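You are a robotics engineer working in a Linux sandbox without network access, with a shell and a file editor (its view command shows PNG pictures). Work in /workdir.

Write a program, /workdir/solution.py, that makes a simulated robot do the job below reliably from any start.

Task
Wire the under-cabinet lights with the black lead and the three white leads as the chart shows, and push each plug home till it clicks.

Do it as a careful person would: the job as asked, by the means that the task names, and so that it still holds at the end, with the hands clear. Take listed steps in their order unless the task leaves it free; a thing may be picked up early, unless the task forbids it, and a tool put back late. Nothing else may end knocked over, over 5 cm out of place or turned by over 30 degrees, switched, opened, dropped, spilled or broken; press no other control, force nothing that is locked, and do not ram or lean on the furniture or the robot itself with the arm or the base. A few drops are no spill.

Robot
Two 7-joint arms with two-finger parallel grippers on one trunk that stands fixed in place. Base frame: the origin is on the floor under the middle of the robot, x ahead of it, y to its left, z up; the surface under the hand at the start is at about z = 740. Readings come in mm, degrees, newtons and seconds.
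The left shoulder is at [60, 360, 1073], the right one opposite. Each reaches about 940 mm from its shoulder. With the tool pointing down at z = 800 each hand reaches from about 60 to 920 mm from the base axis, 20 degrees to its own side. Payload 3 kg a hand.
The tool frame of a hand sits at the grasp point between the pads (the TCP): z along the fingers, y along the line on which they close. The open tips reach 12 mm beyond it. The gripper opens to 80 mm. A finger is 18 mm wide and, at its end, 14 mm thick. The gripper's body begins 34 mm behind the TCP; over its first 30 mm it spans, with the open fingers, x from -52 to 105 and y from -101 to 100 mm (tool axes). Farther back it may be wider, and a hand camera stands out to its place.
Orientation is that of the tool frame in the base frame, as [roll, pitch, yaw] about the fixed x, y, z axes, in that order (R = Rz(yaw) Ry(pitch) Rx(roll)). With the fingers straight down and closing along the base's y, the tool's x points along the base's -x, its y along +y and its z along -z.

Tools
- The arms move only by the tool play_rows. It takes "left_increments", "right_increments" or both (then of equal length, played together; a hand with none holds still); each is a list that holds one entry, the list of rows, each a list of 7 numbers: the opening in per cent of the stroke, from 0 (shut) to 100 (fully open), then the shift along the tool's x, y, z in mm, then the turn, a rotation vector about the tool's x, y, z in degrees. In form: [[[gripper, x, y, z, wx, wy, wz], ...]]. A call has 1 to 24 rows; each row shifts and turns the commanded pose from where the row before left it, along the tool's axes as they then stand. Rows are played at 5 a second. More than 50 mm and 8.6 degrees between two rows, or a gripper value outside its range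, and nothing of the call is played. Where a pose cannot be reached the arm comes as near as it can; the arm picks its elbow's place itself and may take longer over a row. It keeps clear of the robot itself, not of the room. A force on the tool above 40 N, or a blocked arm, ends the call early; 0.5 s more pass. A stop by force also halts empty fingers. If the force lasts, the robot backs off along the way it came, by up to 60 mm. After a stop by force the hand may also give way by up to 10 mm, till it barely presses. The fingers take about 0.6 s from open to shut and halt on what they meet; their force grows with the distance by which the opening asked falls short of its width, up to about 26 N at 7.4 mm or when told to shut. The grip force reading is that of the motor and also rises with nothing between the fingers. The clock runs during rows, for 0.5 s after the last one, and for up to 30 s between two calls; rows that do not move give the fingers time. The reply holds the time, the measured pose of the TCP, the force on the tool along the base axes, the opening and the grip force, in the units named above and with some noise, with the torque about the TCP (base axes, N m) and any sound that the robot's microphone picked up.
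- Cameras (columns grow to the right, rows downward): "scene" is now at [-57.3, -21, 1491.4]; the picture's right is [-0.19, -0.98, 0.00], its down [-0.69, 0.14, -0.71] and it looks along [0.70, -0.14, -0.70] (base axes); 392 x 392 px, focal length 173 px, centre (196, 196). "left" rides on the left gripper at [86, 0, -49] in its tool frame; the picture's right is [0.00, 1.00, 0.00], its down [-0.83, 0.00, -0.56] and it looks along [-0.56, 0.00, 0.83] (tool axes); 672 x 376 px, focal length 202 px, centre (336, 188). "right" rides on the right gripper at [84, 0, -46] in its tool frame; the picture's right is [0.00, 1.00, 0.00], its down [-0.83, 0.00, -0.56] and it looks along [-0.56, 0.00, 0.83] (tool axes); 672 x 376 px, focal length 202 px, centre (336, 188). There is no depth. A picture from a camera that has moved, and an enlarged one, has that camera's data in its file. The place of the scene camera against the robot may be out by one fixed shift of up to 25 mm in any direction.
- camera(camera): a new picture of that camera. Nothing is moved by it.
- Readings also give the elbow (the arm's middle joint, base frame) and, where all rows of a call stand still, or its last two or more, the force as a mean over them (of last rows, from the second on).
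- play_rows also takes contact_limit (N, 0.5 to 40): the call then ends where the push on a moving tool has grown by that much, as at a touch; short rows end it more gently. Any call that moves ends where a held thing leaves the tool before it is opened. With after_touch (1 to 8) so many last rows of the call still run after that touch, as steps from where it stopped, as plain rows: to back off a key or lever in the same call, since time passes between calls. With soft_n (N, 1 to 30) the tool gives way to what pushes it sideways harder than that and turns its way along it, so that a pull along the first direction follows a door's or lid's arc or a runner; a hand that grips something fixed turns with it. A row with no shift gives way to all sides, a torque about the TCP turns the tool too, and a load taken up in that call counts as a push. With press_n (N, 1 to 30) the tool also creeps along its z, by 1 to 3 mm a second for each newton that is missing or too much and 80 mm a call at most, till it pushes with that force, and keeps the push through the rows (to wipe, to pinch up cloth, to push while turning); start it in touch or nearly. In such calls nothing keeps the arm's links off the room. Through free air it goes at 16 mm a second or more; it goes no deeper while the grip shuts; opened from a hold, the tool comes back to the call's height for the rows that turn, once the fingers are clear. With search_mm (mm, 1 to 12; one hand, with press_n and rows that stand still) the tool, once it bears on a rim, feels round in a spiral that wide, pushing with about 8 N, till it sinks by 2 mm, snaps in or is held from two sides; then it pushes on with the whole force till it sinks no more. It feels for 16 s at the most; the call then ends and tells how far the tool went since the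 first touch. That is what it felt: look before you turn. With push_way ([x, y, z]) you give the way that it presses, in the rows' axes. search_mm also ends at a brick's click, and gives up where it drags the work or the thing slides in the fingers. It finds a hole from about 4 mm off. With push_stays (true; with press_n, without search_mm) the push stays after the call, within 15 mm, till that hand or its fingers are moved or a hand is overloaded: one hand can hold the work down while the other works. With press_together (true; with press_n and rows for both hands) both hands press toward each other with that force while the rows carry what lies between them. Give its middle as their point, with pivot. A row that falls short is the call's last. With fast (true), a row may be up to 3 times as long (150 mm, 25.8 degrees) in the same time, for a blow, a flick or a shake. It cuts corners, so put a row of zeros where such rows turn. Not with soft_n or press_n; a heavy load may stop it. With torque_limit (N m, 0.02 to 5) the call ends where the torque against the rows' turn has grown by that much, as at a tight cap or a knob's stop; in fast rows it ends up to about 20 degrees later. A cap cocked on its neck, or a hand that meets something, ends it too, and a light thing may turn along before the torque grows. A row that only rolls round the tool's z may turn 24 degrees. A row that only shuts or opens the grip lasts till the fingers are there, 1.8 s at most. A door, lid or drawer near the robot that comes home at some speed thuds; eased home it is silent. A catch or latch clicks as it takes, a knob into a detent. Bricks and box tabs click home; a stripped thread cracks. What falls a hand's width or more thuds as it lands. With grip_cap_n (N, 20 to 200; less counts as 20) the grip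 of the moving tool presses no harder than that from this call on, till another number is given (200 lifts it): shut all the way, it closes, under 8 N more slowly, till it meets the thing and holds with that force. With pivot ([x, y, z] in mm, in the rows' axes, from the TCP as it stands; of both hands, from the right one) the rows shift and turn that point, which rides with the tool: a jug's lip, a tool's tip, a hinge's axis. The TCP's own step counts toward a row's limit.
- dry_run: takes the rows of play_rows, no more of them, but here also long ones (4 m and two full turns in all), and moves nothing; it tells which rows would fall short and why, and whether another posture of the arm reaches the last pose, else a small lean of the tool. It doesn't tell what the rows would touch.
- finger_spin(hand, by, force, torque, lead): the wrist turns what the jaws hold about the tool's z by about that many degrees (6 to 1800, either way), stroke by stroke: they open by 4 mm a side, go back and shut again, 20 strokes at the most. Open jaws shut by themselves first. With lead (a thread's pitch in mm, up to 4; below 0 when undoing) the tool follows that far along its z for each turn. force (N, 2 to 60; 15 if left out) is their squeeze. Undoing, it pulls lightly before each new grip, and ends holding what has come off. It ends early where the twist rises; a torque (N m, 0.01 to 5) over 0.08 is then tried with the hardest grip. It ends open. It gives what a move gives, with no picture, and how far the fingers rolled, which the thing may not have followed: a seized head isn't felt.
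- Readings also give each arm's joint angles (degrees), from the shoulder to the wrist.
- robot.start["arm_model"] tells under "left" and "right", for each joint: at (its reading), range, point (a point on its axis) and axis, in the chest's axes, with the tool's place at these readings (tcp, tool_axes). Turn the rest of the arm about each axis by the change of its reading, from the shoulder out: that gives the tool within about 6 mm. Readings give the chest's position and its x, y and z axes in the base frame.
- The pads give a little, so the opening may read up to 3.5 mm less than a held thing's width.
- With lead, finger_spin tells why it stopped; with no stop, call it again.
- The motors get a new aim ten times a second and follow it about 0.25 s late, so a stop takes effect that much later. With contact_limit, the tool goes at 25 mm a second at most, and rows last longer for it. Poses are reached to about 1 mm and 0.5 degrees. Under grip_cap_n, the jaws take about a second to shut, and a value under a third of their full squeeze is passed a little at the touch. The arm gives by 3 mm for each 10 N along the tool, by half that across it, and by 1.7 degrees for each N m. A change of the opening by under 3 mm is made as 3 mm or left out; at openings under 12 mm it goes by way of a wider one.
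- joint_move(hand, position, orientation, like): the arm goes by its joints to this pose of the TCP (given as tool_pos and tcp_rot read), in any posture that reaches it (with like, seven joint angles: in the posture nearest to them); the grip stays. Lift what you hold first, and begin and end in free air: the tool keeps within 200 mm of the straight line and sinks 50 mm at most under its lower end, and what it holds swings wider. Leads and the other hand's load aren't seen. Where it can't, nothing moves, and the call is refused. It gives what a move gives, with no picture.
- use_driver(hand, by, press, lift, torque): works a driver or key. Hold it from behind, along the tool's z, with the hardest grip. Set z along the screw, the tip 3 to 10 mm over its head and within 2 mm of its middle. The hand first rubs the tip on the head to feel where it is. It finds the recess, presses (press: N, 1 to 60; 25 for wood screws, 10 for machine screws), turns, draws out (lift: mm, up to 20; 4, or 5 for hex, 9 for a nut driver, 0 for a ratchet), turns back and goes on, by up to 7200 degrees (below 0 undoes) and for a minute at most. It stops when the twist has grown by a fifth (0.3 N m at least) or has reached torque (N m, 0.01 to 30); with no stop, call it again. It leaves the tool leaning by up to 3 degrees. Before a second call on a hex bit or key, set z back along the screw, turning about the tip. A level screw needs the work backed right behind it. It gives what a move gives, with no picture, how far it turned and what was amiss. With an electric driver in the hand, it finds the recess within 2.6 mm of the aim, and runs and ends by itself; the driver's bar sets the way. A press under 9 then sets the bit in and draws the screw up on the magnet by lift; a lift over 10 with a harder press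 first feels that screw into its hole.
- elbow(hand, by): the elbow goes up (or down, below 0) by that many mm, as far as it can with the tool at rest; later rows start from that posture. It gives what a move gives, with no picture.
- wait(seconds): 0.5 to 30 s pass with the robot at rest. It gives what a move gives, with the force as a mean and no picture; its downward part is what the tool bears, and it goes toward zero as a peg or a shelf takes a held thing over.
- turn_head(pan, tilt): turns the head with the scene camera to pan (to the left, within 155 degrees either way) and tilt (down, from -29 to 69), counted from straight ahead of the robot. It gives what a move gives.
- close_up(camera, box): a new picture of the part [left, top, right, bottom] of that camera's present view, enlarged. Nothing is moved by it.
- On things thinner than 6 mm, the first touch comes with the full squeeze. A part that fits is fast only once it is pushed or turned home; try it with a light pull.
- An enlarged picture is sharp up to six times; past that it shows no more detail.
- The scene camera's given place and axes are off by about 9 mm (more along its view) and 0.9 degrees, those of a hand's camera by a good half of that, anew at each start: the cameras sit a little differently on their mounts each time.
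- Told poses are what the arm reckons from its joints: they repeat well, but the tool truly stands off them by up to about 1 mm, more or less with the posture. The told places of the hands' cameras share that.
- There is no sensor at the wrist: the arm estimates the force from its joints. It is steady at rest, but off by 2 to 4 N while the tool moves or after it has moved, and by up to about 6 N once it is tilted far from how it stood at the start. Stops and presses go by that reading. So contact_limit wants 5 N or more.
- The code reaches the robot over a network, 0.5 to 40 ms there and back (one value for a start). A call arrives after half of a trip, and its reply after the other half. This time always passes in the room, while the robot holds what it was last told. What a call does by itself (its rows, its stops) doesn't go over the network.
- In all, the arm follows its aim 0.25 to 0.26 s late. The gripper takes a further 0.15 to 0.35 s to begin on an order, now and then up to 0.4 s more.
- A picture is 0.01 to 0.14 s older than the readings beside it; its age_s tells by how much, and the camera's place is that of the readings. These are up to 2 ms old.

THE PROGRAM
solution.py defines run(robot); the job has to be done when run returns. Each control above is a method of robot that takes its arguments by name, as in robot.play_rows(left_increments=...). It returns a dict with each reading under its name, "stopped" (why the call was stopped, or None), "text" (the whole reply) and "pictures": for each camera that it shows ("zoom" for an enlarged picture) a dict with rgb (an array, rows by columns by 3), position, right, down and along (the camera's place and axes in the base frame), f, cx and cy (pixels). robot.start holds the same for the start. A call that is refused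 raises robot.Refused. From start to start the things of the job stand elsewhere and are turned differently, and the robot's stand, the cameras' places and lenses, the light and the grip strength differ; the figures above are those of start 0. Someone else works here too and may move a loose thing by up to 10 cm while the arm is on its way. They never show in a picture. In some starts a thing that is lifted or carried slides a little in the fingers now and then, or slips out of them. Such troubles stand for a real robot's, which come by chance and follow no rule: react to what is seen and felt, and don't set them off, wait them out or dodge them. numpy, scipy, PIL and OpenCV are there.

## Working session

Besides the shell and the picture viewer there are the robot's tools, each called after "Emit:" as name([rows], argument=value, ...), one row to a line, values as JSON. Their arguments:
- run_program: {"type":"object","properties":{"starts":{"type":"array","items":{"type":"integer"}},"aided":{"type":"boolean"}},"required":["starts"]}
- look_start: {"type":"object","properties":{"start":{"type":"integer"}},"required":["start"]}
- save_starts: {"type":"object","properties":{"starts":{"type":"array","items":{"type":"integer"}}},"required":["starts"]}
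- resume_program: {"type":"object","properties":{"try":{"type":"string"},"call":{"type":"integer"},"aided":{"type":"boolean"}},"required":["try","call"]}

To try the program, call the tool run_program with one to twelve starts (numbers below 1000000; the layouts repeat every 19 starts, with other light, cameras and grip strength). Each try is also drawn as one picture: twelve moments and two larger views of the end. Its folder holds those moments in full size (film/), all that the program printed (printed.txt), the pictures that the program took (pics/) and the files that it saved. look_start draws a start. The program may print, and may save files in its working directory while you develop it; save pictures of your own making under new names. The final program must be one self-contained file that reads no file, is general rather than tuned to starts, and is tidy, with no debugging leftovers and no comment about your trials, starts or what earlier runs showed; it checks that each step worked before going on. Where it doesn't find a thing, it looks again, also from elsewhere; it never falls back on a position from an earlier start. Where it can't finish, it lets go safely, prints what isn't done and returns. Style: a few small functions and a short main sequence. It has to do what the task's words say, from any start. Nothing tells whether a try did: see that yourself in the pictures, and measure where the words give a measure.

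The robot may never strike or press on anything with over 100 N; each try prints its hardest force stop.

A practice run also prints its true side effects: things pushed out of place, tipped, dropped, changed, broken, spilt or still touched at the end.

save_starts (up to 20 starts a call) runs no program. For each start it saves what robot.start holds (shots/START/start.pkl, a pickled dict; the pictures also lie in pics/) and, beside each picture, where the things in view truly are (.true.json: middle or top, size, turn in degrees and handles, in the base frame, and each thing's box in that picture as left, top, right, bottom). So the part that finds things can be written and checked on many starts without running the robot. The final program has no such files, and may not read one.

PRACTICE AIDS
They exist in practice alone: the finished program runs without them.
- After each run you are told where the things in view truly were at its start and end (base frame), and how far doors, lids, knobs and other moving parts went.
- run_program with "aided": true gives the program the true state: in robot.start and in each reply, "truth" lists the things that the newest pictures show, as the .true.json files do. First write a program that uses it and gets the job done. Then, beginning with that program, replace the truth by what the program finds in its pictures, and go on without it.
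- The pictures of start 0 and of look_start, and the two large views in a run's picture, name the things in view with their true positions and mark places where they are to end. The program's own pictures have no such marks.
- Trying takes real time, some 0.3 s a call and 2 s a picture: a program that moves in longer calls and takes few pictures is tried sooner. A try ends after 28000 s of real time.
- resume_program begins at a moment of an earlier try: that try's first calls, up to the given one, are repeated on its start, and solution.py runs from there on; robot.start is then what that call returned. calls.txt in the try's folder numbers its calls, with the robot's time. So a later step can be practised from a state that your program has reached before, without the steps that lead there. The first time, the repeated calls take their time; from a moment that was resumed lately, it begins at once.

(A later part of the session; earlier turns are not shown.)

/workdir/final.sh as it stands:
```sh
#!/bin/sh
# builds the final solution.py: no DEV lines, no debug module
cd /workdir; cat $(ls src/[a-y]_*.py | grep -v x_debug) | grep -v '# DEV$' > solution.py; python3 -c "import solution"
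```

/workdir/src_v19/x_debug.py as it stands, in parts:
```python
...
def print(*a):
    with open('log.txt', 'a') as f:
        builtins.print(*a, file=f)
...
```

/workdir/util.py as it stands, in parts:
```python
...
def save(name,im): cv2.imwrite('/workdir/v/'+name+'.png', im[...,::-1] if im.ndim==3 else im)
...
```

```bash
cd /workdir && grep -h STOP runs/01[2-7]*/log.txt runs/021*/log.txt | sed -e 's/.*hand): //' -e 's/[0-9]\+/N/g' | cut -c1-70 | sort | uniq -c; grep -B8 -A14 TROUBLE runs/015_start85/log.txt | cut -c1-260
```

```text
      9 it sank and bears again, or is held from two sides; the commanded pose
     21 the force on the tool changed by as much as was asked; the commanded p
     10 the force on the tool passed its limit at N N (the readings are from a
  join white [5, 4, 4] [0, 0, 0] inf
 survey black [] [0.79, 0.77]
  join black [1] [30] inf
 option IN left [-42. 110.] -80 4 free
 near 0.86 [0. 1. 0.] -1 
 down None [-0.8 -0.2  0.5] [ 1.6  0.1 -0.5]
 grip 11.2 41.1
  STOP left {'contact_limit': 15} stopped in row 8 (left hand): the force on the tool changed by as much as was asked; the commanded pose now lies on the row's line, as far along as th [701.  78. 791.]
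TROUBLE the lead was caught or slipped on the way
Trying again: the lead was caught or slipped on the way
 survey white [('1', -0.5), ('2', -1.0), ('3', -1.0), ('A', -1.0), ('B', -1.0), ('C', -1.0)] []
  join white [5, 4, 4] [0, 0, 0] inf
 survey black [] [0.79, 0.79]
  join black [1] [12] inf
 option IN left [-87. 109.] -86 12 free
 near 0.86 [ 0.  -0.5  0. ] 0 
 down None [0.1 0.1 0.8] [ 0.4 -1.1 -1. ]
 grip 11.2 41.0
 push IN 0 508
   step [ 3.  -0.3  1. ] [ 1.8  0.8 -0.7] [-2.2  1.7 -2. ] None None
   step [ 5.5 -0.1  0.7] [ 3.7  0.8 -1. ] [-4.9  2.9  0. ] None None
   step [8.  0.2 0.7] [ 4.8  0.9 -0.8] [-9.   2.5  0.8] None None
   step [10.5  0.5  0.8] [ 5.9  0.6 -0.9] [-12.    3.    1.6] None None
```

```bash
cd /workdir && ./final.sh && cp -r src src_v20 && cp solution.py final_v20.py; diff final_v19.py final_v20.py; md5sum solution.py
```

```text
840c840
<         step = np.r_[max(3 - aim[0], 2.5), np.clip(0.12 * load[1:], -0.6, 0.6)]
---
>         step = np.r_[max(3 - aim[0], 2.5 if -load[0] < 24 else 1.3), np.clip(0.12 * load[1:], -0.6, 0.6)]
e055e9d720fd8704dcaae7db6380d2c5  solution.py
```

Emit:
run_program(starts=[176,177,178,179,180,181,182,183,184,185,186,187], aided=false)

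```text
start 176: the program ran to its end; ended at 666 s after 323 calls; force stops 0; side effects: none; picture: runs/022_start176/film.png
truly, at the start (base frame, mm): black lead middle [698.0, 14.0, 743.0]; black plug middle [706.0, 169.0, 746.0], turned -14.0 degrees; black plug middle [685.0, -142.0, 746.0], turned -98.0 degrees; white lead middle [632.0, -124.0, 743.0]; white plug middle [615.0, 108.0, 746.0], turned 112.0 degrees; white plug middle [614.0, -359.0, 746.0], turned 90.0 degrees; white lead middle [674.0, 23.0, 743.0]; white plug middle [638.0, 256.0, 746.0], turned 96.0 degrees; white plug middle [709.0, -210.0, 746.0], turned 131.0 degrees; white lead middle [581.0, -41.0, 743.0]; white plug middle [574.0, 194.0, 746.0], turned 63.0 degrees; white plug middle [588.0, -277.0, 746.0], turned 102.0 degrees; toe kick clip middle [681.0, 467.0, 755.0], turned -80.0 degrees; leveling foot middle [623.0, 552.0, 759.0], turned -90.0 degrees
truly, at the end (base frame, mm): black lead middle [648.0, 150.0, 759.0]; black plug middle [731.0, 195.0, 776.0], turned -174.0 degrees; black plug middle [731.0, 112.0, 776.0], turned 141.0 degrees; white lead middle [641.0, -153.0, 760.0]; white plug middle [731.0, 13.0, 776.0], turned -46.0 degrees; white plug middle [731.0, -315.0, 776.0], turned -150.0 degrees; white lead middle [620.0, -39.0, 761.0]; white plug middle [731.0, -32.0, 776.0], turned 174.0 degrees; white plug middle [731.0, -125.0, 776.0], turned -121.0 degrees; white lead middle [627.0, -85.0, 759.0]; white plug middle [731.0, 58.0, 776.0], turned 114.0 degrees; white plug middle [731.0, -220.0, 776.0], turned 133.0 degrees; leveling foot middle [623.0, 552.0, 759.0], turned -90.0 degrees; toe kick clip middle [681.0, 467.0, 755.0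], turned -80.0 degrees; leveling foot middle [708.0, 552.0, 759.0], turned -90.0 degrees; leveling foot middle [793.0, 552.0, 759.0], turned -90.0 degrees
All eight plugs have clicked home.

start 177: the program ran to its end; ended at 611 s after 314 calls; force stops 0; side effects: none; picture: runs/022_start177/film.png
truly, at the start (base frame, mm): black lead middle [707.0, 93.0, 743.0]; black plug middle [715.0, 249.0, 746.0], turned -16.0 degrees; black plug middle [699.0, -62.0, 746.0], turned -82.0 degrees; white lead middle [680.0, -82.0, 743.0]; white plug middle [688.0, 154.0, 746.0], turned 60.0 degrees; white plug middle [673.0, -318.0, 746.0], turned 99.0 degrees; white lead middle [620.0, -56.0, 743.0]; white plug middle [645.0, 178.0, 746.0], turned 56.0 degrees; white plug middle [595.0, -291.0, 746.0], turned 94.0 degrees; white lead middle [599.0, 116.0, 743.0]; white plug middle [604.0, 351.0, 746.0], turned 60.0 degrees; white plug middle [594.0, -120.0, 746.0], turned 99.0 degrees; toe kick clip middle [681.0, 467.0, 755.0], turned -80.0 degrees; toe kick clip middle [806.0, 462.0, 755.0], turned -105.0 degrees; leveling foot middle [623.0, 552.0, 759.0], turned -90.0 degrees; leveling foot middle [708.0, 552.0, 759.0], turned -90.0 degrees
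truly, at the end (base frame, mm): black lead middle [647.0, 149.0, 763.0]; black plug middle [731.0, 195.0, 776.0], turned -112.0 degrees; black plug middle [731.0, 112.0, 776.0], turned -51.0 degrees; white lead middle [642.0, -153.0, 755.0]; white plug middle [731.0, 13.0, 776.0], turned 108.0 degrees; white plug middle [731.0, -315.0, 776.0], turned -101.0 degrees; white lead middle [627.0, -83.0, 755.0]; white plug middle [731.0, 58.0, 776.0], turned 80.0 degrees; white plug middle [730.0, -220.0, 775.0], turned -173.0 degrees; white lead middle [609.0, -88.0, 756.0]; white plug middle [731.0, -32.0, 776.0], turned -177.0 degrees; white plug middle [731.0, -125.0, 776.0], turned -112.0 degrees; leveling foot middle [623.0, 552.0, 759.0], turned -90.0 degrees; toe kick clip middle [681.0, 467.0, 755.0], turned -80.0 degrees; leveling foot middle [708.0, 552.0, 759.0], turned -90.0 degrees; toe kick clip middle [806.0, 462.0, 755.0], turned -105.0 degrees
All eight plugs have clicked home.

start 178: the program ran to its end; ended at 616 s after 315 calls; force stops 0; side effects: none; picture: runs/022_start178/film.png
truly, at the start (base frame, mm): black lead middle [693.0, 59.0, 743.0]; black plug middle [680.0, 214.0, 746.0], turned -7.0 degrees; black plug middle [706.0, -97.0, 746.0], turned -71.0 degrees; white lead middle [630.0, -125.0, 743.0]; white plug middle [660.0, 108.0, 746.0], turned 93.0 degrees; white plug middle [603.0, -358.0, 746.0], turned -55.0 degrees; white lead middle [655.0, -6.0, 744.0]; white plug middle [628.0, 228.0, 746.0], turned 80.0 degrees; white plug middle [669.0, -241.0, 746.0], turned 101.0 degrees; white lead middle [682.0, 46.0, 743.0]; white plug middle [662.0, 281.0, 746.0], turned 68.0 degrees; white plug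 middle [702.0, -189.0, 746.0], turned 103.0 degrees; toe kick clip middle [681.0, 467.0, 755.0], turned -80.0 degrees
truly, at the end (base frame, mm): black lead middle [648.0, 149.0, 762.0]; black plug middle [731.0, 195.0, 776.0], turned -67.0 degrees; black plug middle [731.0, 112.0, 776.0], turned 100.0 degrees; white lead middle [641.0, -153.0, 759.0]; white plug middle [731.0, 13.0, 776.0], turned 84.0 degrees; white plug middle [731.0, -315.0, 776.0], turned -153.0 degrees; white lead middle [627.0, -84.0, 758.0]; white plug middle [731.0, 58.0, 776.0], turned -71.0 degrees; white plug middle [731.0, -220.0, 776.0], turned 98.0 degrees; white lead middle [614.0, -51.0, 756.0]; white plug middle [730.0, -32.0, 775.0], turned -4.0 degrees; white plug middle [731.0, -125.0, 776.0], turned 108.0 degrees; leveling foot middle [623.0, 552.0, 759.0], turned -90.0 degrees; toe kick clip middle [681.0, 467.0, 755.0], turned -80.0 degrees; leveling foot middle [708.0, 552.0, 759.0], turned -90.0 degrees; leveling foot middle [793.0, 552.0, 759.0], turned -90.0 degrees
All eight plugs have clicked home.

start 179: the program ran to its end; ended at 614 s after 309 calls; force stops 0; side effects: none; picture: runs/022_start179/film.png
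truly, at the start (base frame, mm): black lead middle [668.0, 72.0, 745.0]; black plug middle [699.0, 225.0, 746.0], turned 137.0 degrees; black plug middle [627.0, -78.0, 746.0], turned -59.0 degrees; white lead middle [693.0, -145.0, 743.0]; white plug middle [705.0, 90.0, 746.0], turned 73.0 degrees; white plug middle [696.0, -381.0, 746.0], turned 100.0 degrees; white lead middle [650.0, -77.0, 743.0]; white plug middle [656.0, 159.0, 746.0], turned 81.0 degrees; white plug middle [644.0, -312.0, 746.0], turned 97.0 degrees; white lead middle [623.0, 145.0, 743.0]; white plug middle [657.0, 379.0, 746.0], turned 53.0 degrees; white plug middle [589.0, -88.0, 746.0], turned 92.0 degrees
truly, at the end (base frame, mm): black lead middle [648.0, 150.0, 759.0]; black plug middle [731.0, 195.0, 776.0], turned 37.0 degrees; black plug middle [731.0, 112.0, 776.0], turned 117.0 degrees; white lead middle [644.0, -155.0, 755.0]; white plug middle [731.0, 13.0, 776.0], turned -154.0 degrees; white plug middle [731.0, -315.0, 776.0], turned 143.0 degrees; white lead middle [628.0, -83.0, 755.0]; white plug middle [731.0, 58.0, 776.0], turned 51.0 degrees; white plug middle [731.0, -220.0, 776.0], turned 117.0 degrees; white lead middle [609.0, -88.0, 756.0]; white plug middle [731.0, -32.0, 776.0], turned -32.0 degrees; white plug middle [731.0, -125.0, 776.0], turned -146.0 degrees; leveling foot middle [623.0, 552.0, 759.0], turned -90.0 degrees; toe kick clip middle [681.0, 467.0, 755.0], turned -80.0 degrees; leveling foot middle [708.0, 552.0, 759.0], turned -90.0 degrees; leveling foot middle [793.0, 552.0, 759.0], turned -90.0 degrees
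All eight plugs have clicked home.

start 180: the program ran to its end; ended at 565 s after 297 calls; force stops 0; side effects: none; picture: runs/022_start180/film.png
truly, at the start (base frame, mm): black lead middle [713.0, 155.0, 743.0]; black plug middle [716.0, 311.0, 746.0], turned -15.0 degrees; black plug middle [709.0, 0.0, 746.0], turned -81.0 degrees; white lead middle [687.0, -121.0, 743.0]; white plug middle [681.0, 114.0, 746.0], turned 63.0 degrees; white plug middle [692.0, -357.0, 746.0], turned 102.0 degrees; white lead middle [658.0, 29.0, 743.0]; white plug middle [671.0, 264.0, 746.0], turned 59.0 degrees; white plug middle [645.0, -207.0, 746.0], turned 97.0 degrees; white lead middle [622.0, 8.0, 743.0]; white plug middle [636.0, 244.0, 746.0], turned 58.0 degrees; white plug middle [607.0, -227.0, 746.0], turned 97.0 degrees; toe kick clip middle [681.0, 467.0, 755.0], turned -80.0 degrees; leveling foot middle [623.0, 552.0, 759.0], turned -90.0 degrees
truly, at the end (base frame, mm): black lead middle [647.0, 149.0, 764.0]; black plug middle [731.0, 195.0, 776.0], turned -129.0 degrees; black plug middle [730.0, 112.0, 776.0], turned 12.0 degrees; white lead middle [643.0, -153.0, 755.0]; white plug middle [731.0, 13.0, 776.0], turned 84.0 degrees; white plug middle [731.0, -315.0, 776.0], turned -90.0 degrees; white lead middle [610.0, -65.0, 755.0]; white plug middle [731.0, -32.0, 776.0], turned -160.0 degrees; white plug middle [731.0, -125.0, 776.0], turned 150.0 degrees; white lead middle [627.0, -84.0, 759.0]; white plug middle [731.0, 58.0, 776.0], turned -5.0 degrees; white plug middle [731.0, -220.0, 776.0], turned -127.0 degrees; leveling foot middle [623.0, 552.0, 759.0], turned -90.0 degrees; toe kick clip middle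 [681.0, 467.0, 755.0], turned -80.0 degrees; leveling foot middle [708.0, 552.0, 759.0], turned -90.0 degrees; toe kick clip middle [806.0, 462.0, 755.0], turned -105.0 degrees
All eight plugs have clicked home.

start 181: the program ran to its end; ended at 575 s after 301 calls; force stops 0; side effects: none; picture: runs/022_start181/film.png
truly, at the start (base frame, mm): black lead middle [756.0, 126.0, 743.0]; black plug middle [762.0, 282.0, 746.0], turned -15.0 degrees; black plug middle [750.0, -29.0, 746.0], turned -81.0 degrees; white lead middle [711.0, 20.0, 744.0]; white plug middle [724.0, 254.0, 747.0], turned -100.0 degrees; white plug middle [715.0, -215.0, 746.0], turned 170.0 degrees; white lead middle [675.0, -9.0, 743.0]; white plug middle [671.0, 227.0, 746.0], turned 63.0 degrees; white plug middle [679.0, -245.0, 746.0], turned 102.0 degrees; white lead middle [717.0, 87.0, 743.0]; white plug middle [695.0, 321.0, 746.0], turned -178.0 degrees; white plug middle [736.0, -148.0, 746.0], turned 34.0 degrees
truly, at the end (base frame, mm): black lead middle [698.0, 199.0, 762.0]; black plug middle [781.0, 245.0, 776.0], turned -3.0 degrees; black plug middle [781.0, 162.0, 776.0], turned 113.0 degrees; white lead middle [681.0, -21.0, 757.0]; white plug middle [781.0, 108.0, 776.0], turned 107.0 degrees; white plug middle [781.0, -170.0, 776.0], turned 139.0 degrees; white lead middle [691.0, -101.0, 759.0]; white plug middle [781.0, 63.0, 776.0], turned 76.0 degrees; white plug middle [781.0, -265.0, 776.0], turned 161.0 degrees; white lead middle [682.0, 19.0, 761.0]; white plug middle [781.0, 18.0, 776.0], turned 100.0 degrees; white plug middle [781.0, -75.0, 776.0], turned 101.0 degrees; leveling foot middle [673.0, 602.0, 759.0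], turned -90.0 degrees; toe kick clip middle [731.0, 517.0, 755.0], turned -80.0 degrees; leveling foot middle [758.0, 602.0, 759.0], turned -90.0 degrees
All eight plugs have clicked home.

start 182: the program ran to its end; ended at 664 s after 329 calls; force stops 0; side effects: none; picture: runs/022_start182/film.png
truly, at the start (base frame, mm): black lead middle [719.0, 8.0, 743.0]; black plug middle [721.0, 164.0, 746.0], turned -54.0 degrees; black plug middle [717.0, -148.0, 746.0], turned -74.0 degrees; white lead middle [694.0, -105.0, 743.0]; white plug middle [690.0, 131.0, 746.0], turned -16.0 degrees; white plug middle [700.0, -340.0, 746.0], turned 141.0 degrees; white lead middle [669.0, 2.0, 743.0]; white plug middle [631.0, 235.0, 746.0], turned 16.0 degrees; white plug middle [706.0, -230.0, 746.0], turned -82.0 degrees; white lead middle [581.0, -26.0, 743.0]; white plug middle [576.0, 210.0, 746.0], turned 63.0 degrees; white plug middle [586.0, -262.0, 746.0], turned 102.0 degrees; toe kick clip middle [681.0, 467.0, 755.0], turned -80.0 degrees; leveling foot middle [623.0, 552.0, 759.0], turned -90.0 degrees; leveling foot middle [708.0, 552.0, 759.0], turned -90.0 degrees
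truly, at the end (base frame, mm): black lead middle [648.0, 148.0, 762.0]; black plug middle [731.0, 195.0, 776.0], turned -64.0 degrees; black plug middle [731.0, 112.0, 776.0], turned -108.0 degrees; white lead middle [642.0, -153.0, 755.0]; white plug middle [731.0, 13.0, 776.0], turned 88.0 degrees; white plug middle [730.0, -315.0, 776.0], turned -74.0 degrees; white lead middle [612.0, -56.0, 757.0]; white plug middle [731.0, -32.0, 776.0], turned -174.0 degrees; white plug middle [731.0, -125.0, 776.0], turned -167.0 degrees; white lead middle [626.0, -85.0, 760.0]; white plug middle [730.0, 58.0, 775.0], turned -16.0 degrees; white plug middle [730.0, -220.0, 775.0], turned 179.0 degrees; leveling foot middle [623.0, 552.0, 759.0], turned -90.0 degrees; toe kick clip middle [681.0, 467.0, 755.0], turned -80.0 degrees; leveling foot middle [708.0, 552.0, 759.0], turned -90.0 degrees; leveling foot middle [793.0, 552.0, 759.0], turned -90.0 degrees
All eight plugs have clicked home.

start 183: the program ran to its end; ended at 583 s after 302 calls; force stops 0; side effects: none; picture: runs/022_start183/film.png
truly, at the start (base frame, mm): black lead middle [750.0, 129.0, 743.0]; black plug middle [744.0, 285.0, 746.0], turned -11.0 degrees; black plug middle [756.0, -26.0, 746.0], turned -77.0 degrees; white lead middle [687.0, -75.0, 743.0]; white plug middle [711.0, 160.0, 746.0], turned 60.0 degrees; white plug middle [663.0, -309.0, 746.0], turned 94.0 degrees; white lead middle [725.0, 65.0, 743.0]; white plug middle [707.0, 300.0, 746.0], turned 91.0 degrees; white plug middle [743.0, -171.0, 746.0], turned 102.0 degrees; white lead middle [673.0, 141.0, 743.0]; white plug middle [702.0, 375.0, 746.0], turned 55.0 degrees; white plug middle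 [644.0, -93.0, 746.0], turned 93.0 degrees; toe kick clip middle [731.0, 517.0, 755.0], turned -80.0 degrees
truly, at the end (base frame, mm): black lead middle [698.0, 199.0, 762.0]; black plug middle [781.0, 245.0, 776.0], turned 29.0 degrees; black plug middle [781.0, 162.0, 776.0], turned -111.0 degrees; white lead middle [691.0, -102.0, 758.0]; white plug middle [781.0, 63.0, 776.0], turned 66.0 degrees; white plug middle [781.0, -265.0, 776.0], turned -168.0 degrees; white lead middle [679.0, -26.0, 754.0]; white plug middle [781.0, 108.0, 776.0], turned 73.0 degrees; white plug middle [781.0, -170.0, 776.0], turned 106.0 degrees; white lead middle [659.0, -38.0, 756.0]; white plug middle [781.0, 18.0, 776.0], turned 99.0 degrees; white plug middle [781.0, -75.0, 776.0], turned 132.0 degrees; leveling foot middle [673.0, 602.0, 759.0], turned -90.0 degrees; toe kick clip middle [731.0, 517.0, 755.0], turned -80.0 degrees; leveling foot middle [758.0, 602.0, 759.0], turned -90.0 degrees
All eight plugs have clicked home.

start 184: the program ran to its end; ended at 648 s after 325 calls; force stops 0; side effects: none; picture: runs/022_start184/film.png
truly, at the start (base frame, mm): black lead middle [699.0, 120.0, 743.0]; black plug middle [682.0, 275.0, 746.0], turned 90.0 degrees; black plug middle [700.0, -35.0, 746.0], turned 141.0 degrees; white lead middle [679.0, -127.0, 747.0]; white plug middle [685.0, 106.0, 747.0], turned -82.0 degrees; white plug middle [657.0, -360.0, 746.0], turned 144.0 degrees; white lead middle [723.0, -143.0, 743.0]; white plug middle [722.0, 91.0, 746.0], turned 174.0 degrees; white plug middle [714.0, -378.0, 746.0], turned 132.0 degrees; white lead middle [669.0, 39.0, 743.0]; white plug middle [641.0, 273.0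, 746.0], turned 39.0 degrees; white plug middle [701.0, -194.0, 746.0], turned 103.0 degrees; toe kick clip middle [681.0, 467.0, 755.0], turned -80.0 degrees
truly, at the end (base frame, mm): black lead middle [647.0, 149.0, 763.0]; black plug middle [731.0, 195.0, 776.0], turned 165.0 degrees; black plug middle [731.0, 112.0, 776.0], turned 95.0 degrees; white lead middle [627.0, -85.0, 759.0]; white plug middle [731.0, 58.0, 776.0], turned 86.0 degrees; white plug middle [731.0, -220.0, 776.0], turned -133.0 degrees; white lead middle [643.0, -156.0, 755.0]; white plug middle [731.0, 13.0, 776.0], turned 91.0 degrees; white plug middle [731.0, -315.0, 776.0], turned -134.0 degrees; white lead middle [611.0, -61.0, 755.0]; white plug middle [731.0, -32.0, 776.0], turned 46.0 degrees; white plug middle [731.0, -125.0, 776.0], turned 99.0 degrees; leveling foot middle [623.0, 552.0, 759.0], turned -90.0 degrees; toe kick clip middle [681.0, 467.0, 755.0], turned -80.0 degrees; leveling foot middle [708.0, 552.0, 759.0], turned -90.0 degrees; leveling foot middle [793.0, 552.0, 759.0], turned -90.0 degrees
All eight plugs have clicked home.

start 185: the program ran to its end; ended at 611 s after 314 calls; force stops 0; side effects: none; picture: runs/022_start185/film.png
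truly, at the start (base frame, mm): black lead middle [701.0, 85.0, 743.0]; black plug middle [694.0, 240.0, 746.0], turned -8.0 degrees; black plug middle [708.0, -71.0, 746.0], turned -77.0 degrees; white lead middle [677.0, -68.0, 743.0]; white plug middle [672.0, 167.0, 746.0], turned 82.0 degrees; white plug middle [684.0, -304.0, 746.0], turned 109.0 degrees; white lead middle [621.0, -54.0, 744.0]; white plug middle [659.0, 177.0, 746.0], turned -27.0 degrees; white plug middle [629.0, -286.0, 746.0], turned 166.0 degrees; white lead middle [641.0, 16.0, 744.0]; white plug middle [605.0, 242.0, 746.0], turned 28.0 degrees; white plug middle [734.0, -199.0, 746.0], turned -57.0 degrees; toe kick clip middle [681.0, 467.0, 755.0], turned -80.0 degrees; leveling foot middle [623.0, 552.0, 759.0], turned -90.0 degrees; leveling foot middle [708.0, 552.0, 759.0], turned -90.0 degrees
truly, at the end (base frame, mm): black lead middle [648.0, 149.0, 762.0]; black plug middle [731.0, 195.0, 776.0], turned -81.0 degrees; black plug middle [731.0, 112.0, 776.0], turned 130.0 degrees; white lead middle [643.0, -153.0, 755.0]; white plug middle [731.0, 13.0, 776.0], turned 79.0 degrees; white plug middle [730.0, -315.0, 776.0], turned -77.0 degrees; white lead middle [627.0, -84.0, 758.0]; white plug middle [731.0, 58.0, 776.0], turned 58.0 degrees; white plug middle [731.0, -220.0, 776.0], turned 180.0 degrees; white lead middle [610.0, -63.0, 754.0]; white plug middle [731.0, -32.0, 775.0], turned -6.0 degrees; white plug middle [731.0, -125.0, 776.0], turned 107.0 degrees; leveling foot middle [623.0, 552.0, 759.0], turned -90.0 degrees; toe kick clip middle [681.0, 467.0, 755.0], turned -80.0 degrees; leveling foot middle [708.0, 552.0, 759.0], turned -90.0 degrees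; leveling foot middle [793.0, 552.0, 759.0], turned -90.0 degrees
All eight plugs have clicked home.

start 186: the program ran to its end; ended at 643 s after 346 calls; force stops 0; side effects: none; picture: runs/022_start186/film.png
truly, at the start (base frame, mm): black lead middle [697.0, 99.0, 743.0]; black plug middle [694.0, 255.0, 746.0], turned -14.0 degrees; black plug middle [713.0, -55.0, 746.0], turned -173.0 degrees; white lead middle [686.0, -120.0, 743.0]; white plug middle [678.0, 115.0, 746.0], turned 36.0 degrees; white plug middle [700.0, -356.0, 746.0], turned 70.0 degrees; white lead middle [624.0, -79.0, 743.0]; white plug middle [620.0, 157.0, 746.0], turned 63.0 degrees; white plug middle [629.0, -315.0, 746.0], turned 102.0 degrees; white lead middle [594.0, 19.0, 743.0]; white plug middle [613.0, 254.0, 746.0], turned 57.0 degrees; white plug middle [575.0, -216.0, 746.0], turned 96.0 degrees; toe kick clip middle [681.0, 467.0, 755.0], turned -80.0 degrees
truly, at the end (base frame, mm): black lead middle [647.0, 149.0, 763.0]; black plug middle [731.0, 195.0, 776.0], turned -174.0 degrees; black plug middle [731.0, 112.0, 776.0], turned 102.0 degrees; white lead middle [643.0, -153.0, 755.0]; white plug middle [731.0, 13.0, 776.0], turned 47.0 degrees; white plug middle [731.0, -315.0, 776.0], turned -166.0 degrees; white lead middle [628.0, -84.0, 756.0]; white plug middle [731.0, 58.0, 776.0], turned 157.0 degrees; white plug middle [731.0, -220.0, 776.0], turned 151.0 degrees; white lead middle [609.0, -88.0, 755.0]; white plug middle [731.0, -32.0, 776.0], turned -3.0 degrees; white plug middle [731.0, -125.0, 776.0], turned -159.0 degrees; leveling foot middle [623.0, 552.0, 759.0], turned -90.0 degrees; toe kick clip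 middle [681.0, 467.0, 755.0], turned -80.0 degrees; leveling foot middle [708.0, 552.0, 759.0], turned -90.0 degrees; toe kick clip middle [806.0, 462.0, 755.0], turned -105.0 degrees
All eight plugs have clicked home.

start 187: the program ran to its end; ended at 689 s after 334 calls; force stops 0; side effects: none; picture: runs/022_start187/film.png
truly, at the start (base frame, mm): black lead middle [691.0, 54.0, 744.0]; black plug middle [695.0, 210.0, 746.0], turned 61.0 degrees; black plug middle [709.0, -100.0, 746.0], turned -78.0 degrees; white lead middle [639.0, -125.0, 743.0]; white plug middle [655.0, 111.0, 746.0], turned 58.0 degrees; white plug middle [623.0, -360.0, 746.0], turned 97.0 degrees; white lead middle [698.0, -129.0, 743.0]; white plug middle [683.0, 106.0, 748.0], turned 5.0 degrees; white plug middle [716.0, -364.0, 746.0], turned 177.0 degrees; white lead middle [641.0, 127.0, 743.0]; white plug middle [692.0, 357.0, 746.0], turned 73.0 degrees; white plug middle [590.0, -103.0, 746.0], turned 93.0 degrees
truly, at the end (base frame, mm): black lead middle [648.0, 149.0, 761.0]; black plug middle [731.0, 195.0, 776.0], turned 112.0 degrees; black plug middle [731.0, 112.0, 776.0], turned -165.0 degrees; white lead middle [628.0, -83.0, 755.0]; white plug middle [731.0, 58.0, 776.0], turned 85.0 degrees; white plug middle [731.0, -220.0, 776.0], turned 175.0 degrees; white lead middle [642.0, -146.0, 755.0]; white plug middle [731.0, 13.0, 776.0], turned 83.0 degrees; white plug middle [731.0, -315.0, 776.0], turned 99.0 degrees; white lead middle [609.0, -88.0, 756.0]; white plug middle [731.0, -32.0, 776.0], turned -170.0 degrees; white plug middle [731.0, -125.0, 776.0], turned 168.0 degrees; leveling foot middle [623.0, 552.0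, 759.0], turned -90.0 degrees; toe kick clip middle [681.0, 467.0, 755.0], turned -80.0 degrees; leveling foot middle [708.0, 552.0, 759.0], turned -90.0 degrees; leveling foot middle [793.0, 552.0, 759.0], turned -90.0 degrees
All eight plugs have clicked home.
```

```bash
cd /workdir; md5sum solution.py
```

```text
e055e9d720fd8704dcaae7db6380d2c5  solution.py
```

Emit:
run_program(starts=[188,189,190,191,192,193,194], aided=false)

```text
start 188: the program ran to its end; ended at 710 s after 350 calls; force stops 0; side effects: none; picture: runs/023_start188/film.png
truly, at the start (base frame, mm): black lead middle [686.0, 67.0, 745.0]; black plug middle [673.0, 222.0, 746.0], turned -88.0 degrees; black plug middle [701.0, -88.0, 746.0], turned 145.0 degrees; white lead middle [719.0, -54.0, 743.0]; white plug middle [721.0, 181.0, 746.0], turned 60.0 degrees; white plug middle [717.0, -290.0, 746.0], turned 98.0 degrees; white lead middle [680.0, 79.0, 743.0]; white plug middle [721.0, 311.0, 746.0], turned 44.0 degrees; white plug middle [646.0, -154.0, 746.0], turned 107.0 degrees; white lead middle [603.0, 101.0, 743.0]; white plug middle [614.0, 336.0, 746.0], turned 59.0 degrees; white plug middle [591.0, -135.0, 746.0], turned 98.0 degrees; toe kick clip middle [681.0, 467.0, 755.0], turned -80.0 degrees; leveling foot middle [623.0, 552.0, 759.0], turned -90.0 degrees; toe kick clip middle [806.0, 462.0, 755.0], turned -105.0 degrees; leveling foot middle [708.0, 552.0, 759.0], turned -90.0 degrees
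truly, at the end (base frame, mm): black lead middle [648.0, 149.0, 759.0]; black plug middle [731.0, 195.0, 775.0], turned 2.0 degrees; black plug middle [731.0, 112.0, 776.0], turned -162.0 degrees; white lead middle [642.0, -152.0, 755.0]; white plug middle [731.0, 13.0, 776.0], turned 90.0 degrees; white plug middle [731.0, -315.0, 776.0], turned -97.0 degrees; white lead middle [627.0, -78.0, 755.0]; white plug middle [731.0, 58.0, 776.0], turned 11.0 degrees; white plug middle [731.0, -220.0, 776.0], turned 104.0 degrees; white lead middle [609.0, -86.0, 756.0]; white plug middle [731.0, -32.0, 776.0], turned 23.0 degrees; white plug middle [731.0, -125.0, 776.0], turned -168.0 degrees; leveling foot middle [623.0, 552.0, 759.0], turned -90.0 degrees; toe kick clip middle [681.0, 467.0, 755.0], turned -80.0 degrees; leveling foot middle [708.0, 552.0, 759.0], turned -90.0 degrees; leveling foot middle [793.0, 552.0, 759.0], turned -90.0 degrees
All eight plugs have clicked home.

start 189: the program ran to its end; ended at 569 s after 301 calls; force stops 0; side effects: none; picture: runs/023_start189/film.png
truly, at the start (base frame, mm): black lead middle [712.0, 111.0, 743.0]; black plug middle [707.0, 267.0, 746.0], turned -11.0 degrees; black plug middle [717.0, -45.0, 746.0], turned -77.0 degrees; white lead middle [668.0, -16.0, 743.0]; white plug middle [673.0, 219.0, 746.0], turned 61.0 degrees; white plug middle [663.0, -252.0, 746.0], turned 99.0 degrees; white lead middle [631.0, -43.0, 743.0]; white plug middle [639.0, 193.0, 746.0], turned 60.0 degrees; white plug middle [623.0, -279.0, 746.0], turned 99.0 degrees; white lead middle [618.0, 111.0, 743.0]; white plug middle [625.0, 346.0, 746.0], turned 60.0 degrees; white plug middle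 [611.0, -125.0, 746.0], turned 99.0 degrees; toe kick clip middle [681.0, 467.0, 755.0], turned -80.0 degrees; leveling foot middle [623.0, 552.0, 759.0], turned -90.0 degrees; leveling foot middle [708.0, 552.0, 759.0], turned -90.0 degrees; toe kick clip middle [806.0, 462.0, 755.0], turned -105.0 degrees
truly, at the end (base frame, mm): black lead middle [648.0, 149.0, 760.0]; black plug middle [731.0, 195.0, 776.0], turned -80.0 degrees; black plug middle [730.0, 112.0, 775.0], turned -178.0 degrees; white lead middle [628.0, -78.0, 754.0]; white plug middle [731.0, 58.0, 776.0], turned -10.0 degrees; white plug middle [731.0, -220.0, 776.0], turned 107.0 degrees; white lead middle [641.0, -153.0, 759.0]; white plug middle [731.0, 13.0, 776.0], turned -14.0 degrees; white plug middle [731.0, -315.0, 776.0], turned -164.0 degrees; white lead middle [609.0, -88.0, 756.0]; white plug middle [731.0, -32.0, 776.0], turned -175.0 degrees; white plug middle [731.0, -125.0, 776.0], turned -176.0 degrees; leveling foot middle [623.0, 552.0, 759.0], turned -90.0 degrees; toe kick clip middle [681.0, 467.0, 755.0], turned -80.0 degrees; leveling foot middle [708.0, 552.0, 759.0], turned -90.0 degrees; toe kick clip middle [806.0, 462.0, 755.0], turned -105.0 degrees
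All eight plugs have clicked home.

start 190: the program ran to its end; ended at 609 s after 316 calls; force stops 0; side effects: none; picture: runs/023_start190/film.png
truly, at the start (base frame, mm): black lead middle [689.0, 110.0, 743.0]; black plug middle [688.0, 266.0, 746.0], turned 23.0 degrees; black plug middle [691.0, -46.0, 746.0], turned 93.0 degrees; white lead middle [659.0, -82.0, 744.0]; white plug middle [680.0, 151.0, 746.0], turned 140.0 degrees; white plug middle [669.0, -311.0, 746.0], turned -164.0 degrees; white lead middle [676.0, -139.0, 743.0]; white plug middle [623.0, 91.0, 746.0], turned -75.0 degrees; white plug middle [725.0, -369.0, 746.0], turned 79.0 degrees; white lead middle [620.0, 3.0, 743.0]; white plug middle [647.0, 237.0, 746.0], turned -99.0 degrees; white plug middle [592.0, -231.0, 746.0], turned 84.0 degrees; toe kick clip middle [681.0, 467.0, 755.0], turned -80.0 degrees; leveling foot middle [623.0, 552.0, 759.0], turned -90.0 degrees; toe kick clip middle [806.0, 462.0, 755.0], turned -105.0 degrees; leveling foot middle [708.0, 552.0, 759.0], turned -90.0 degrees
truly, at the end (base frame, mm): black lead middle [648.0, 149.0, 761.0]; black plug middle [731.0, 195.0, 775.0], turned -4.0 degrees; black plug middle [731.0, 112.0, 776.0], turned -96.0 degrees; white lead middle [633.0, -88.0, 755.0]; white plug middle [731.0, 58.0, 776.0], turned 75.0 degrees; white plug middle [731.0, -220.0, 776.0], turned 158.0 degrees; white lead middle [640.0, -149.0, 757.0]; white plug middle [730.0, 13.0, 776.0], turned 170.0 degrees; white plug middle [730.0, -315.0, 776.0], turned -92.0 degrees; white lead middle [609.0, -88.0, 756.0]; white plug middle [731.0, -32.0, 776.0], turned 79.0 degrees; white plug middle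 [731.0, -125.0, 776.0], turned 147.0 degrees; leveling foot middle [623.0, 552.0, 759.0], turned -90.0 degrees; toe kick clip middle [681.0, 467.0, 755.0], turned -80.0 degrees; leveling foot middle [708.0, 552.0, 759.0], turned -90.0 degrees; toe kick clip middle [806.0, 462.0, 755.0], turned -105.0 degrees
All eight plugs have clicked home.

start 191: the program ran to its end; ended at 565 s after 296 calls; force stops 0; side effects: none; picture: runs/023_start191/film.png
truly, at the start (base frame, mm): black lead middle [710.0, 89.0, 743.0]; black plug middle [707.0, 245.0, 746.0], turned 60.0 degrees; black plug middle [707.0, -67.0, 746.0], turned 82.0 degrees; white lead middle [585.0, -55.0, 743.0]; white plug middle [574.0, 181.0, 746.0], turned 64.0 degrees; white plug middle [596.0, -290.0, 746.0], turned 103.0 degrees; white lead middle [646.0, 74.0, 743.0]; white plug middle [661.0, 308.0, 746.0], turned 60.0 degrees; white plug middle [657.0, -161.0, 746.0], turned 82.0 degrees; white lead middle [693.0, -22.0, 743.0]; white plug middle [674.0, 212.0, 746.0], turned 74.0 degrees; white plug middle [693.0, -257.0, 746.0], turned 137.0 degrees; toe kick clip middle [681.0, 467.0, 755.0], turned -80.0 degrees; leveling foot middle [623.0, 552.0, 759.0], turned -90.0 degrees; leveling foot middle [708.0, 552.0, 759.0], turned -90.0 degrees; toe kick clip middle [806.0, 462.0, 755.0], turned -105.0 degrees
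truly, at the end (base frame, mm): black lead middle [647.0, 149.0, 763.0]; black plug middle [731.0, 195.0, 776.0], turned -161.0 degrees; black plug middle [731.0, 112.0, 776.0], turned 151.0 degrees; white lead middle [640.0, -153.0, 762.0]; white plug middle [731.0, 13.0, 776.0], turned -81.0 degrees; white plug middle [731.0, -315.0, 776.0], turned 117.0 degrees; white lead middle [609.0, -83.0, 755.0]; white plug middle [731.0, -32.0, 776.0], turned -84.0 degrees; white plug middle [731.0, -125.0, 776.0], turned 105.0 degrees; white lead middle [629.0, -82.0, 755.0]; white plug middle [731.0, 58.0, 776.0], turned 85.0 degrees; white plug middle [731.0, -220.0, 776.0], turned -105.0 degrees; leveling foot middle [623.0, 552.0, 759.0], turned -90.0 degrees; toe kick clip middle [681.0, 467.0, 755.0], turned -80.0 degrees; leveling foot middle [708.0, 552.0, 759.0], turned -90.0 degrees; toe kick clip middle [806.0, 462.0, 755.0], turned -105.0 degrees
All eight plugs have clicked home.

start 192: the program ran to its end; ended at 709 s after 350 calls; force stops 0; side effects: none; picture: runs/023_start192/film.png
truly, at the start (base frame, mm): black lead middle [697.0, 120.0, 745.0]; black plug middle [717.0, 274.0, 746.0], turned 123.0 degrees; black plug middle [648.0, -26.0, 746.0], turned -117.0 degrees; white lead middle [665.0, -85.0, 743.0]; white plug middle [657.0, 151.0, 746.0], turned 66.0 degrees; white plug middle [672.0, -320.0, 746.0], turned 100.0 degrees; white lead middle [688.0, 51.0, 743.0]; white plug middle [657.0, 285.0, 746.0], turned 3.0 degrees; white plug middle [718.0, -183.0, 746.0], turned -3.0 degrees; white lead middle [597.0, 85.0, 743.0]; white plug middle [614.0, 320.0, 746.0], turned 58.0 degrees; white plug middle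 [581.0, -150.0, 746.0], turned 97.0 degrees; toe kick clip middle [681.0, 517.0, 755.0], turned -80.0 degrees
truly, at the end (base frame, mm): black lead middle [648.0, 200.0, 760.0]; black plug middle [731.0, 245.0, 776.0], turned -134.0 degrees; black plug middle [731.0, 162.0, 776.0], turned -109.0 degrees; white lead middle [648.0, -108.0, 760.0]; white plug middle [731.0, 63.0, 776.0], turned 83.0 degrees; white plug middle [731.0, -265.0, 776.0], turned 99.0 degrees; white lead middle [629.0, -24.0, 754.0]; white plug middle [731.0, 108.0, 776.0], turned -148.0 degrees; white plug middle [731.0, -170.0, 776.0], turned 100.0 degrees; white lead middle [609.0, -39.0, 755.0]; white plug middle [731.0, 18.0, 776.0], turned 5.0 degrees; white plug middle [730.0, -75.0, 776.0], turned 176.0 degrees; leveling foot middle [623.0, 602.0, 759.0], turned -90.0 degrees; toe kick clip middle [681.0, 517.0, 755.0], turned -80.0 degrees; leveling foot middle [708.0, 602.0, 759.0], turned -90.0 degrees; toe kick clip middle [806.0, 512.0, 755.0], turned -105.0 degrees
All eight plugs have clicked home.

start 193: the program ran to its end; ended at 571 s after 301 calls; force stops 0; side effects: none; picture: runs/023_start193/film.png
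truly, at the start (base frame, mm): black lead middle [707.0, 119.0, 743.0]; black plug middle [696.0, 275.0, 746.0], turned -9.0 degrees; black plug middle [719.0, -36.0, 746.0], turned -75.0 degrees; white lead middle [676.0, -152.0, 743.0]; white plug middle [666.0, 83.0, 746.0], turned 64.0 degrees; white plug middle [686.0, -388.0, 746.0], turned 103.0 degrees; white lead middle [610.0, -69.0, 744.0]; white plug middle [649.0, 163.0, 746.0], turned -82.0 degrees; white plug middle [578.0, -303.0, 746.0], turned 107.0 degrees; white lead middle [624.0, 101.0, 743.0]; white plug middle [598.0, 336.0, 746.0], turned 16.0 degrees; white plug middle [648.0, -133.0, 746.0], turned 56.0 degrees; toe kick clip middle [681.0, 467.0, 755.0], turned -80.0 degrees
truly, at the end (base frame, mm): black lead middle [648.0, 149.0, 762.0]; black plug middle [731.0, 195.0, 776.0], turned 26.0 degrees; black plug middle [731.0, 112.0, 776.0], turned -95.0 degrees; white lead middle [643.0, -154.0, 755.0]; white plug middle [731.0, 13.0, 776.0], turned 84.0 degrees; white plug middle [731.0, -315.0, 776.0], turned 139.0 degrees; white lead middle [627.0, -85.0, 758.0]; white plug middle [731.0, 58.0, 776.0], turned 87.0 degrees; white plug middle [731.0, -220.0, 776.0], turned -172.0 degrees; white lead middle [611.0, -63.0, 755.0]; white plug middle [731.0, -32.0, 776.0], turned 53.0 degrees; white plug middle [731.0, -125.0, 776.0], turned 102.0 degrees; leveling foot middle [623.0, 552.0, 759.0], turned -90.0 degrees; toe kick clip middle [681.0, 467.0, 755.0], turned -80.0 degrees; leveling foot middle [708.0, 552.0, 759.0], turned -90.0 degrees; leveling foot middle [793.0, 552.0, 759.0], turned -90.0 degrees
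All eight plugs have clicked home.

start 194: the program ran to its end; ended at 573 s after 302 calls; force stops 0; side effects: none; picture: runs/023_start194/film.png
truly, at the start (base frame, mm): black lead middle [691.0, 83.0, 743.0]; black plug middle [678.0, 237.0, 746.0], turned -68.0 degrees; black plug middle [690.0, -73.0, 746.0], turned -59.0 degrees; white lead middle [660.0, -119.0, 743.0]; white plug middle [677.0, 116.0, 746.0], turned 98.0 degrees; white plug middle [641.0, -354.0, 746.0], turned 93.0 degrees; white lead middle [629.0, -40.0, 743.0]; white plug middle [644.0, 195.0, 746.0], turned 66.0 degrees; white plug middle [627.0, -276.0, 746.0], turned 98.0 degrees; white lead middle [611.0, 108.0, 743.0]; white plug middle [629.0, 343.0, 746.0], turned 56.0 degrees; white plug middle [594.0, -127.0, 746.0], turned 91.0 degrees; toe kick clip middle [681.0, 467.0, 755.0], turned -80.0 degrees; leveling foot middle [623.0, 552.0, 759.0], turned -90.0 degrees
truly, at the end (base frame, mm): black lead middle [648.0, 149.0, 761.0]; black plug middle [731.0, 195.0, 776.0], turned 125.0 degrees; black plug middle [731.0, 112.0, 775.0], turned -175.0 degrees; white lead middle [642.0, -153.0, 755.0]; white plug middle [731.0, 13.0, 776.0], turned 93.0 degrees; white plug middle [731.0, -315.0, 776.0], turned 107.0 degrees; white lead middle [628.0, -83.0, 755.0]; white plug middle [731.0, 58.0, 776.0], turned 83.0 degrees; white plug middle [731.0, -220.0, 776.0], turned -108.0 degrees; white lead middle [609.0, -88.0, 756.0]; white plug middle [731.0, -32.0, 776.0], turned 6.0 degrees; white plug middle [731.0, -125.0, 776.0], turned -122.0 degrees; leveling foot middle [623.0, 552.0, 759.0], turned -90.0 degrees; toe kick clip middle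 [681.0, 467.0, 755.0], turned -80.0 degrees; leveling foot middle [708.0, 552.0, 759.0], turned -90.0 degrees; leveling foot middle [793.0, 552.0, 759.0], turned -90.0 degrees
All eight plugs have clicked home.
```

```bash
cd /workdir; cmp solution.py final_v20.py && cmp solution.py runs/023_start194/solution.py && echo same; grep -n -i -E 'DEV|debug|trial|truth|open\(|pickle|imwrite|start [0-9]|run [0-9]' solution.py; grep -n 'print(' solution.py; tail -36 solution.py; rm -f v/a.png; python3 - <<'E'
import glob,cv2,numpy as np
from util import save
fs=sorted(glob.glob('runs/023_start188/film/*')); print(fs[-3:])
z=sorted(glob.glob('runs/023_start188/pics/*zoom.png'))
print(len(z))
import json
chart=[f for f in z if int(f.split('/')[-1][:3]) in range(29,33)]
print(chart)
a=cv2.imread(fs[-1]); b=cv2.imread(chart[-1])
h=620
ims=[cv2.resize(i,(int(i.shape[1]*h/i.shape[0]),h)) for i in (a,b)]
save('a',np.hstack(ims)[...,::-1])
E
```

```text
same
1143:            print('Trying again:', trouble)
1153:        print('Stopped:', trouble)
1159:    print('Not done: no plug has clicked into ' + ', '.join(left) if left else 'All eight plugs have clicked home.')


# ---------------------------------------------------------------- the job

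def wire(robot, hands, chart, home):
    """Looks, takes one step and looks again till all is done. `home` holds the sockets whose plugs have clicked."""
    hand, plugs, tried = hands[1], [], []
    for _ in range(30):
        plugs, room = survey(hand, chart, plugs)
        home &= {plug.socket for plug in plugs}
        step = next_step(hands, plugs, room, chart, home, tried)
        if step is None:
            return
        hand = step.hand
        tried.append(step)
        hands[hand is hands[0]].park()
        try:
            step.action()
        except (Trouble, robot.Refused) as trouble:
            print('Trying again:', trouble)
            let_go(hand)


def run(robot):
    hands, home = [Hand(robot, 'left'), Hand(robot, 'right')], set()
    try:
        locate_rail(*hands)
        wire(robot, hands, read_chart(hands[1]), home)
    except (Trouble, robot.Refused) as trouble:
        print('Stopped:', trouble)
    for hand in hands:
        with suppress(Trouble, robot.Refused):
            let_go(hand)
            hand.park()
    left = [socket for socket in SOCKETS if socket not in home]
    print('Not done: no plug has clicked into ' + ', '.join(left) if left else 'All eight plugs have clicked home.')
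['runs/023_start188/film/09_461s.png', 'runs/023_start188/film/10_600s.png', 'runs/023_start188/film/11_710s.png']
99
['runs/023_start188/pics/030_zoom.png']
```

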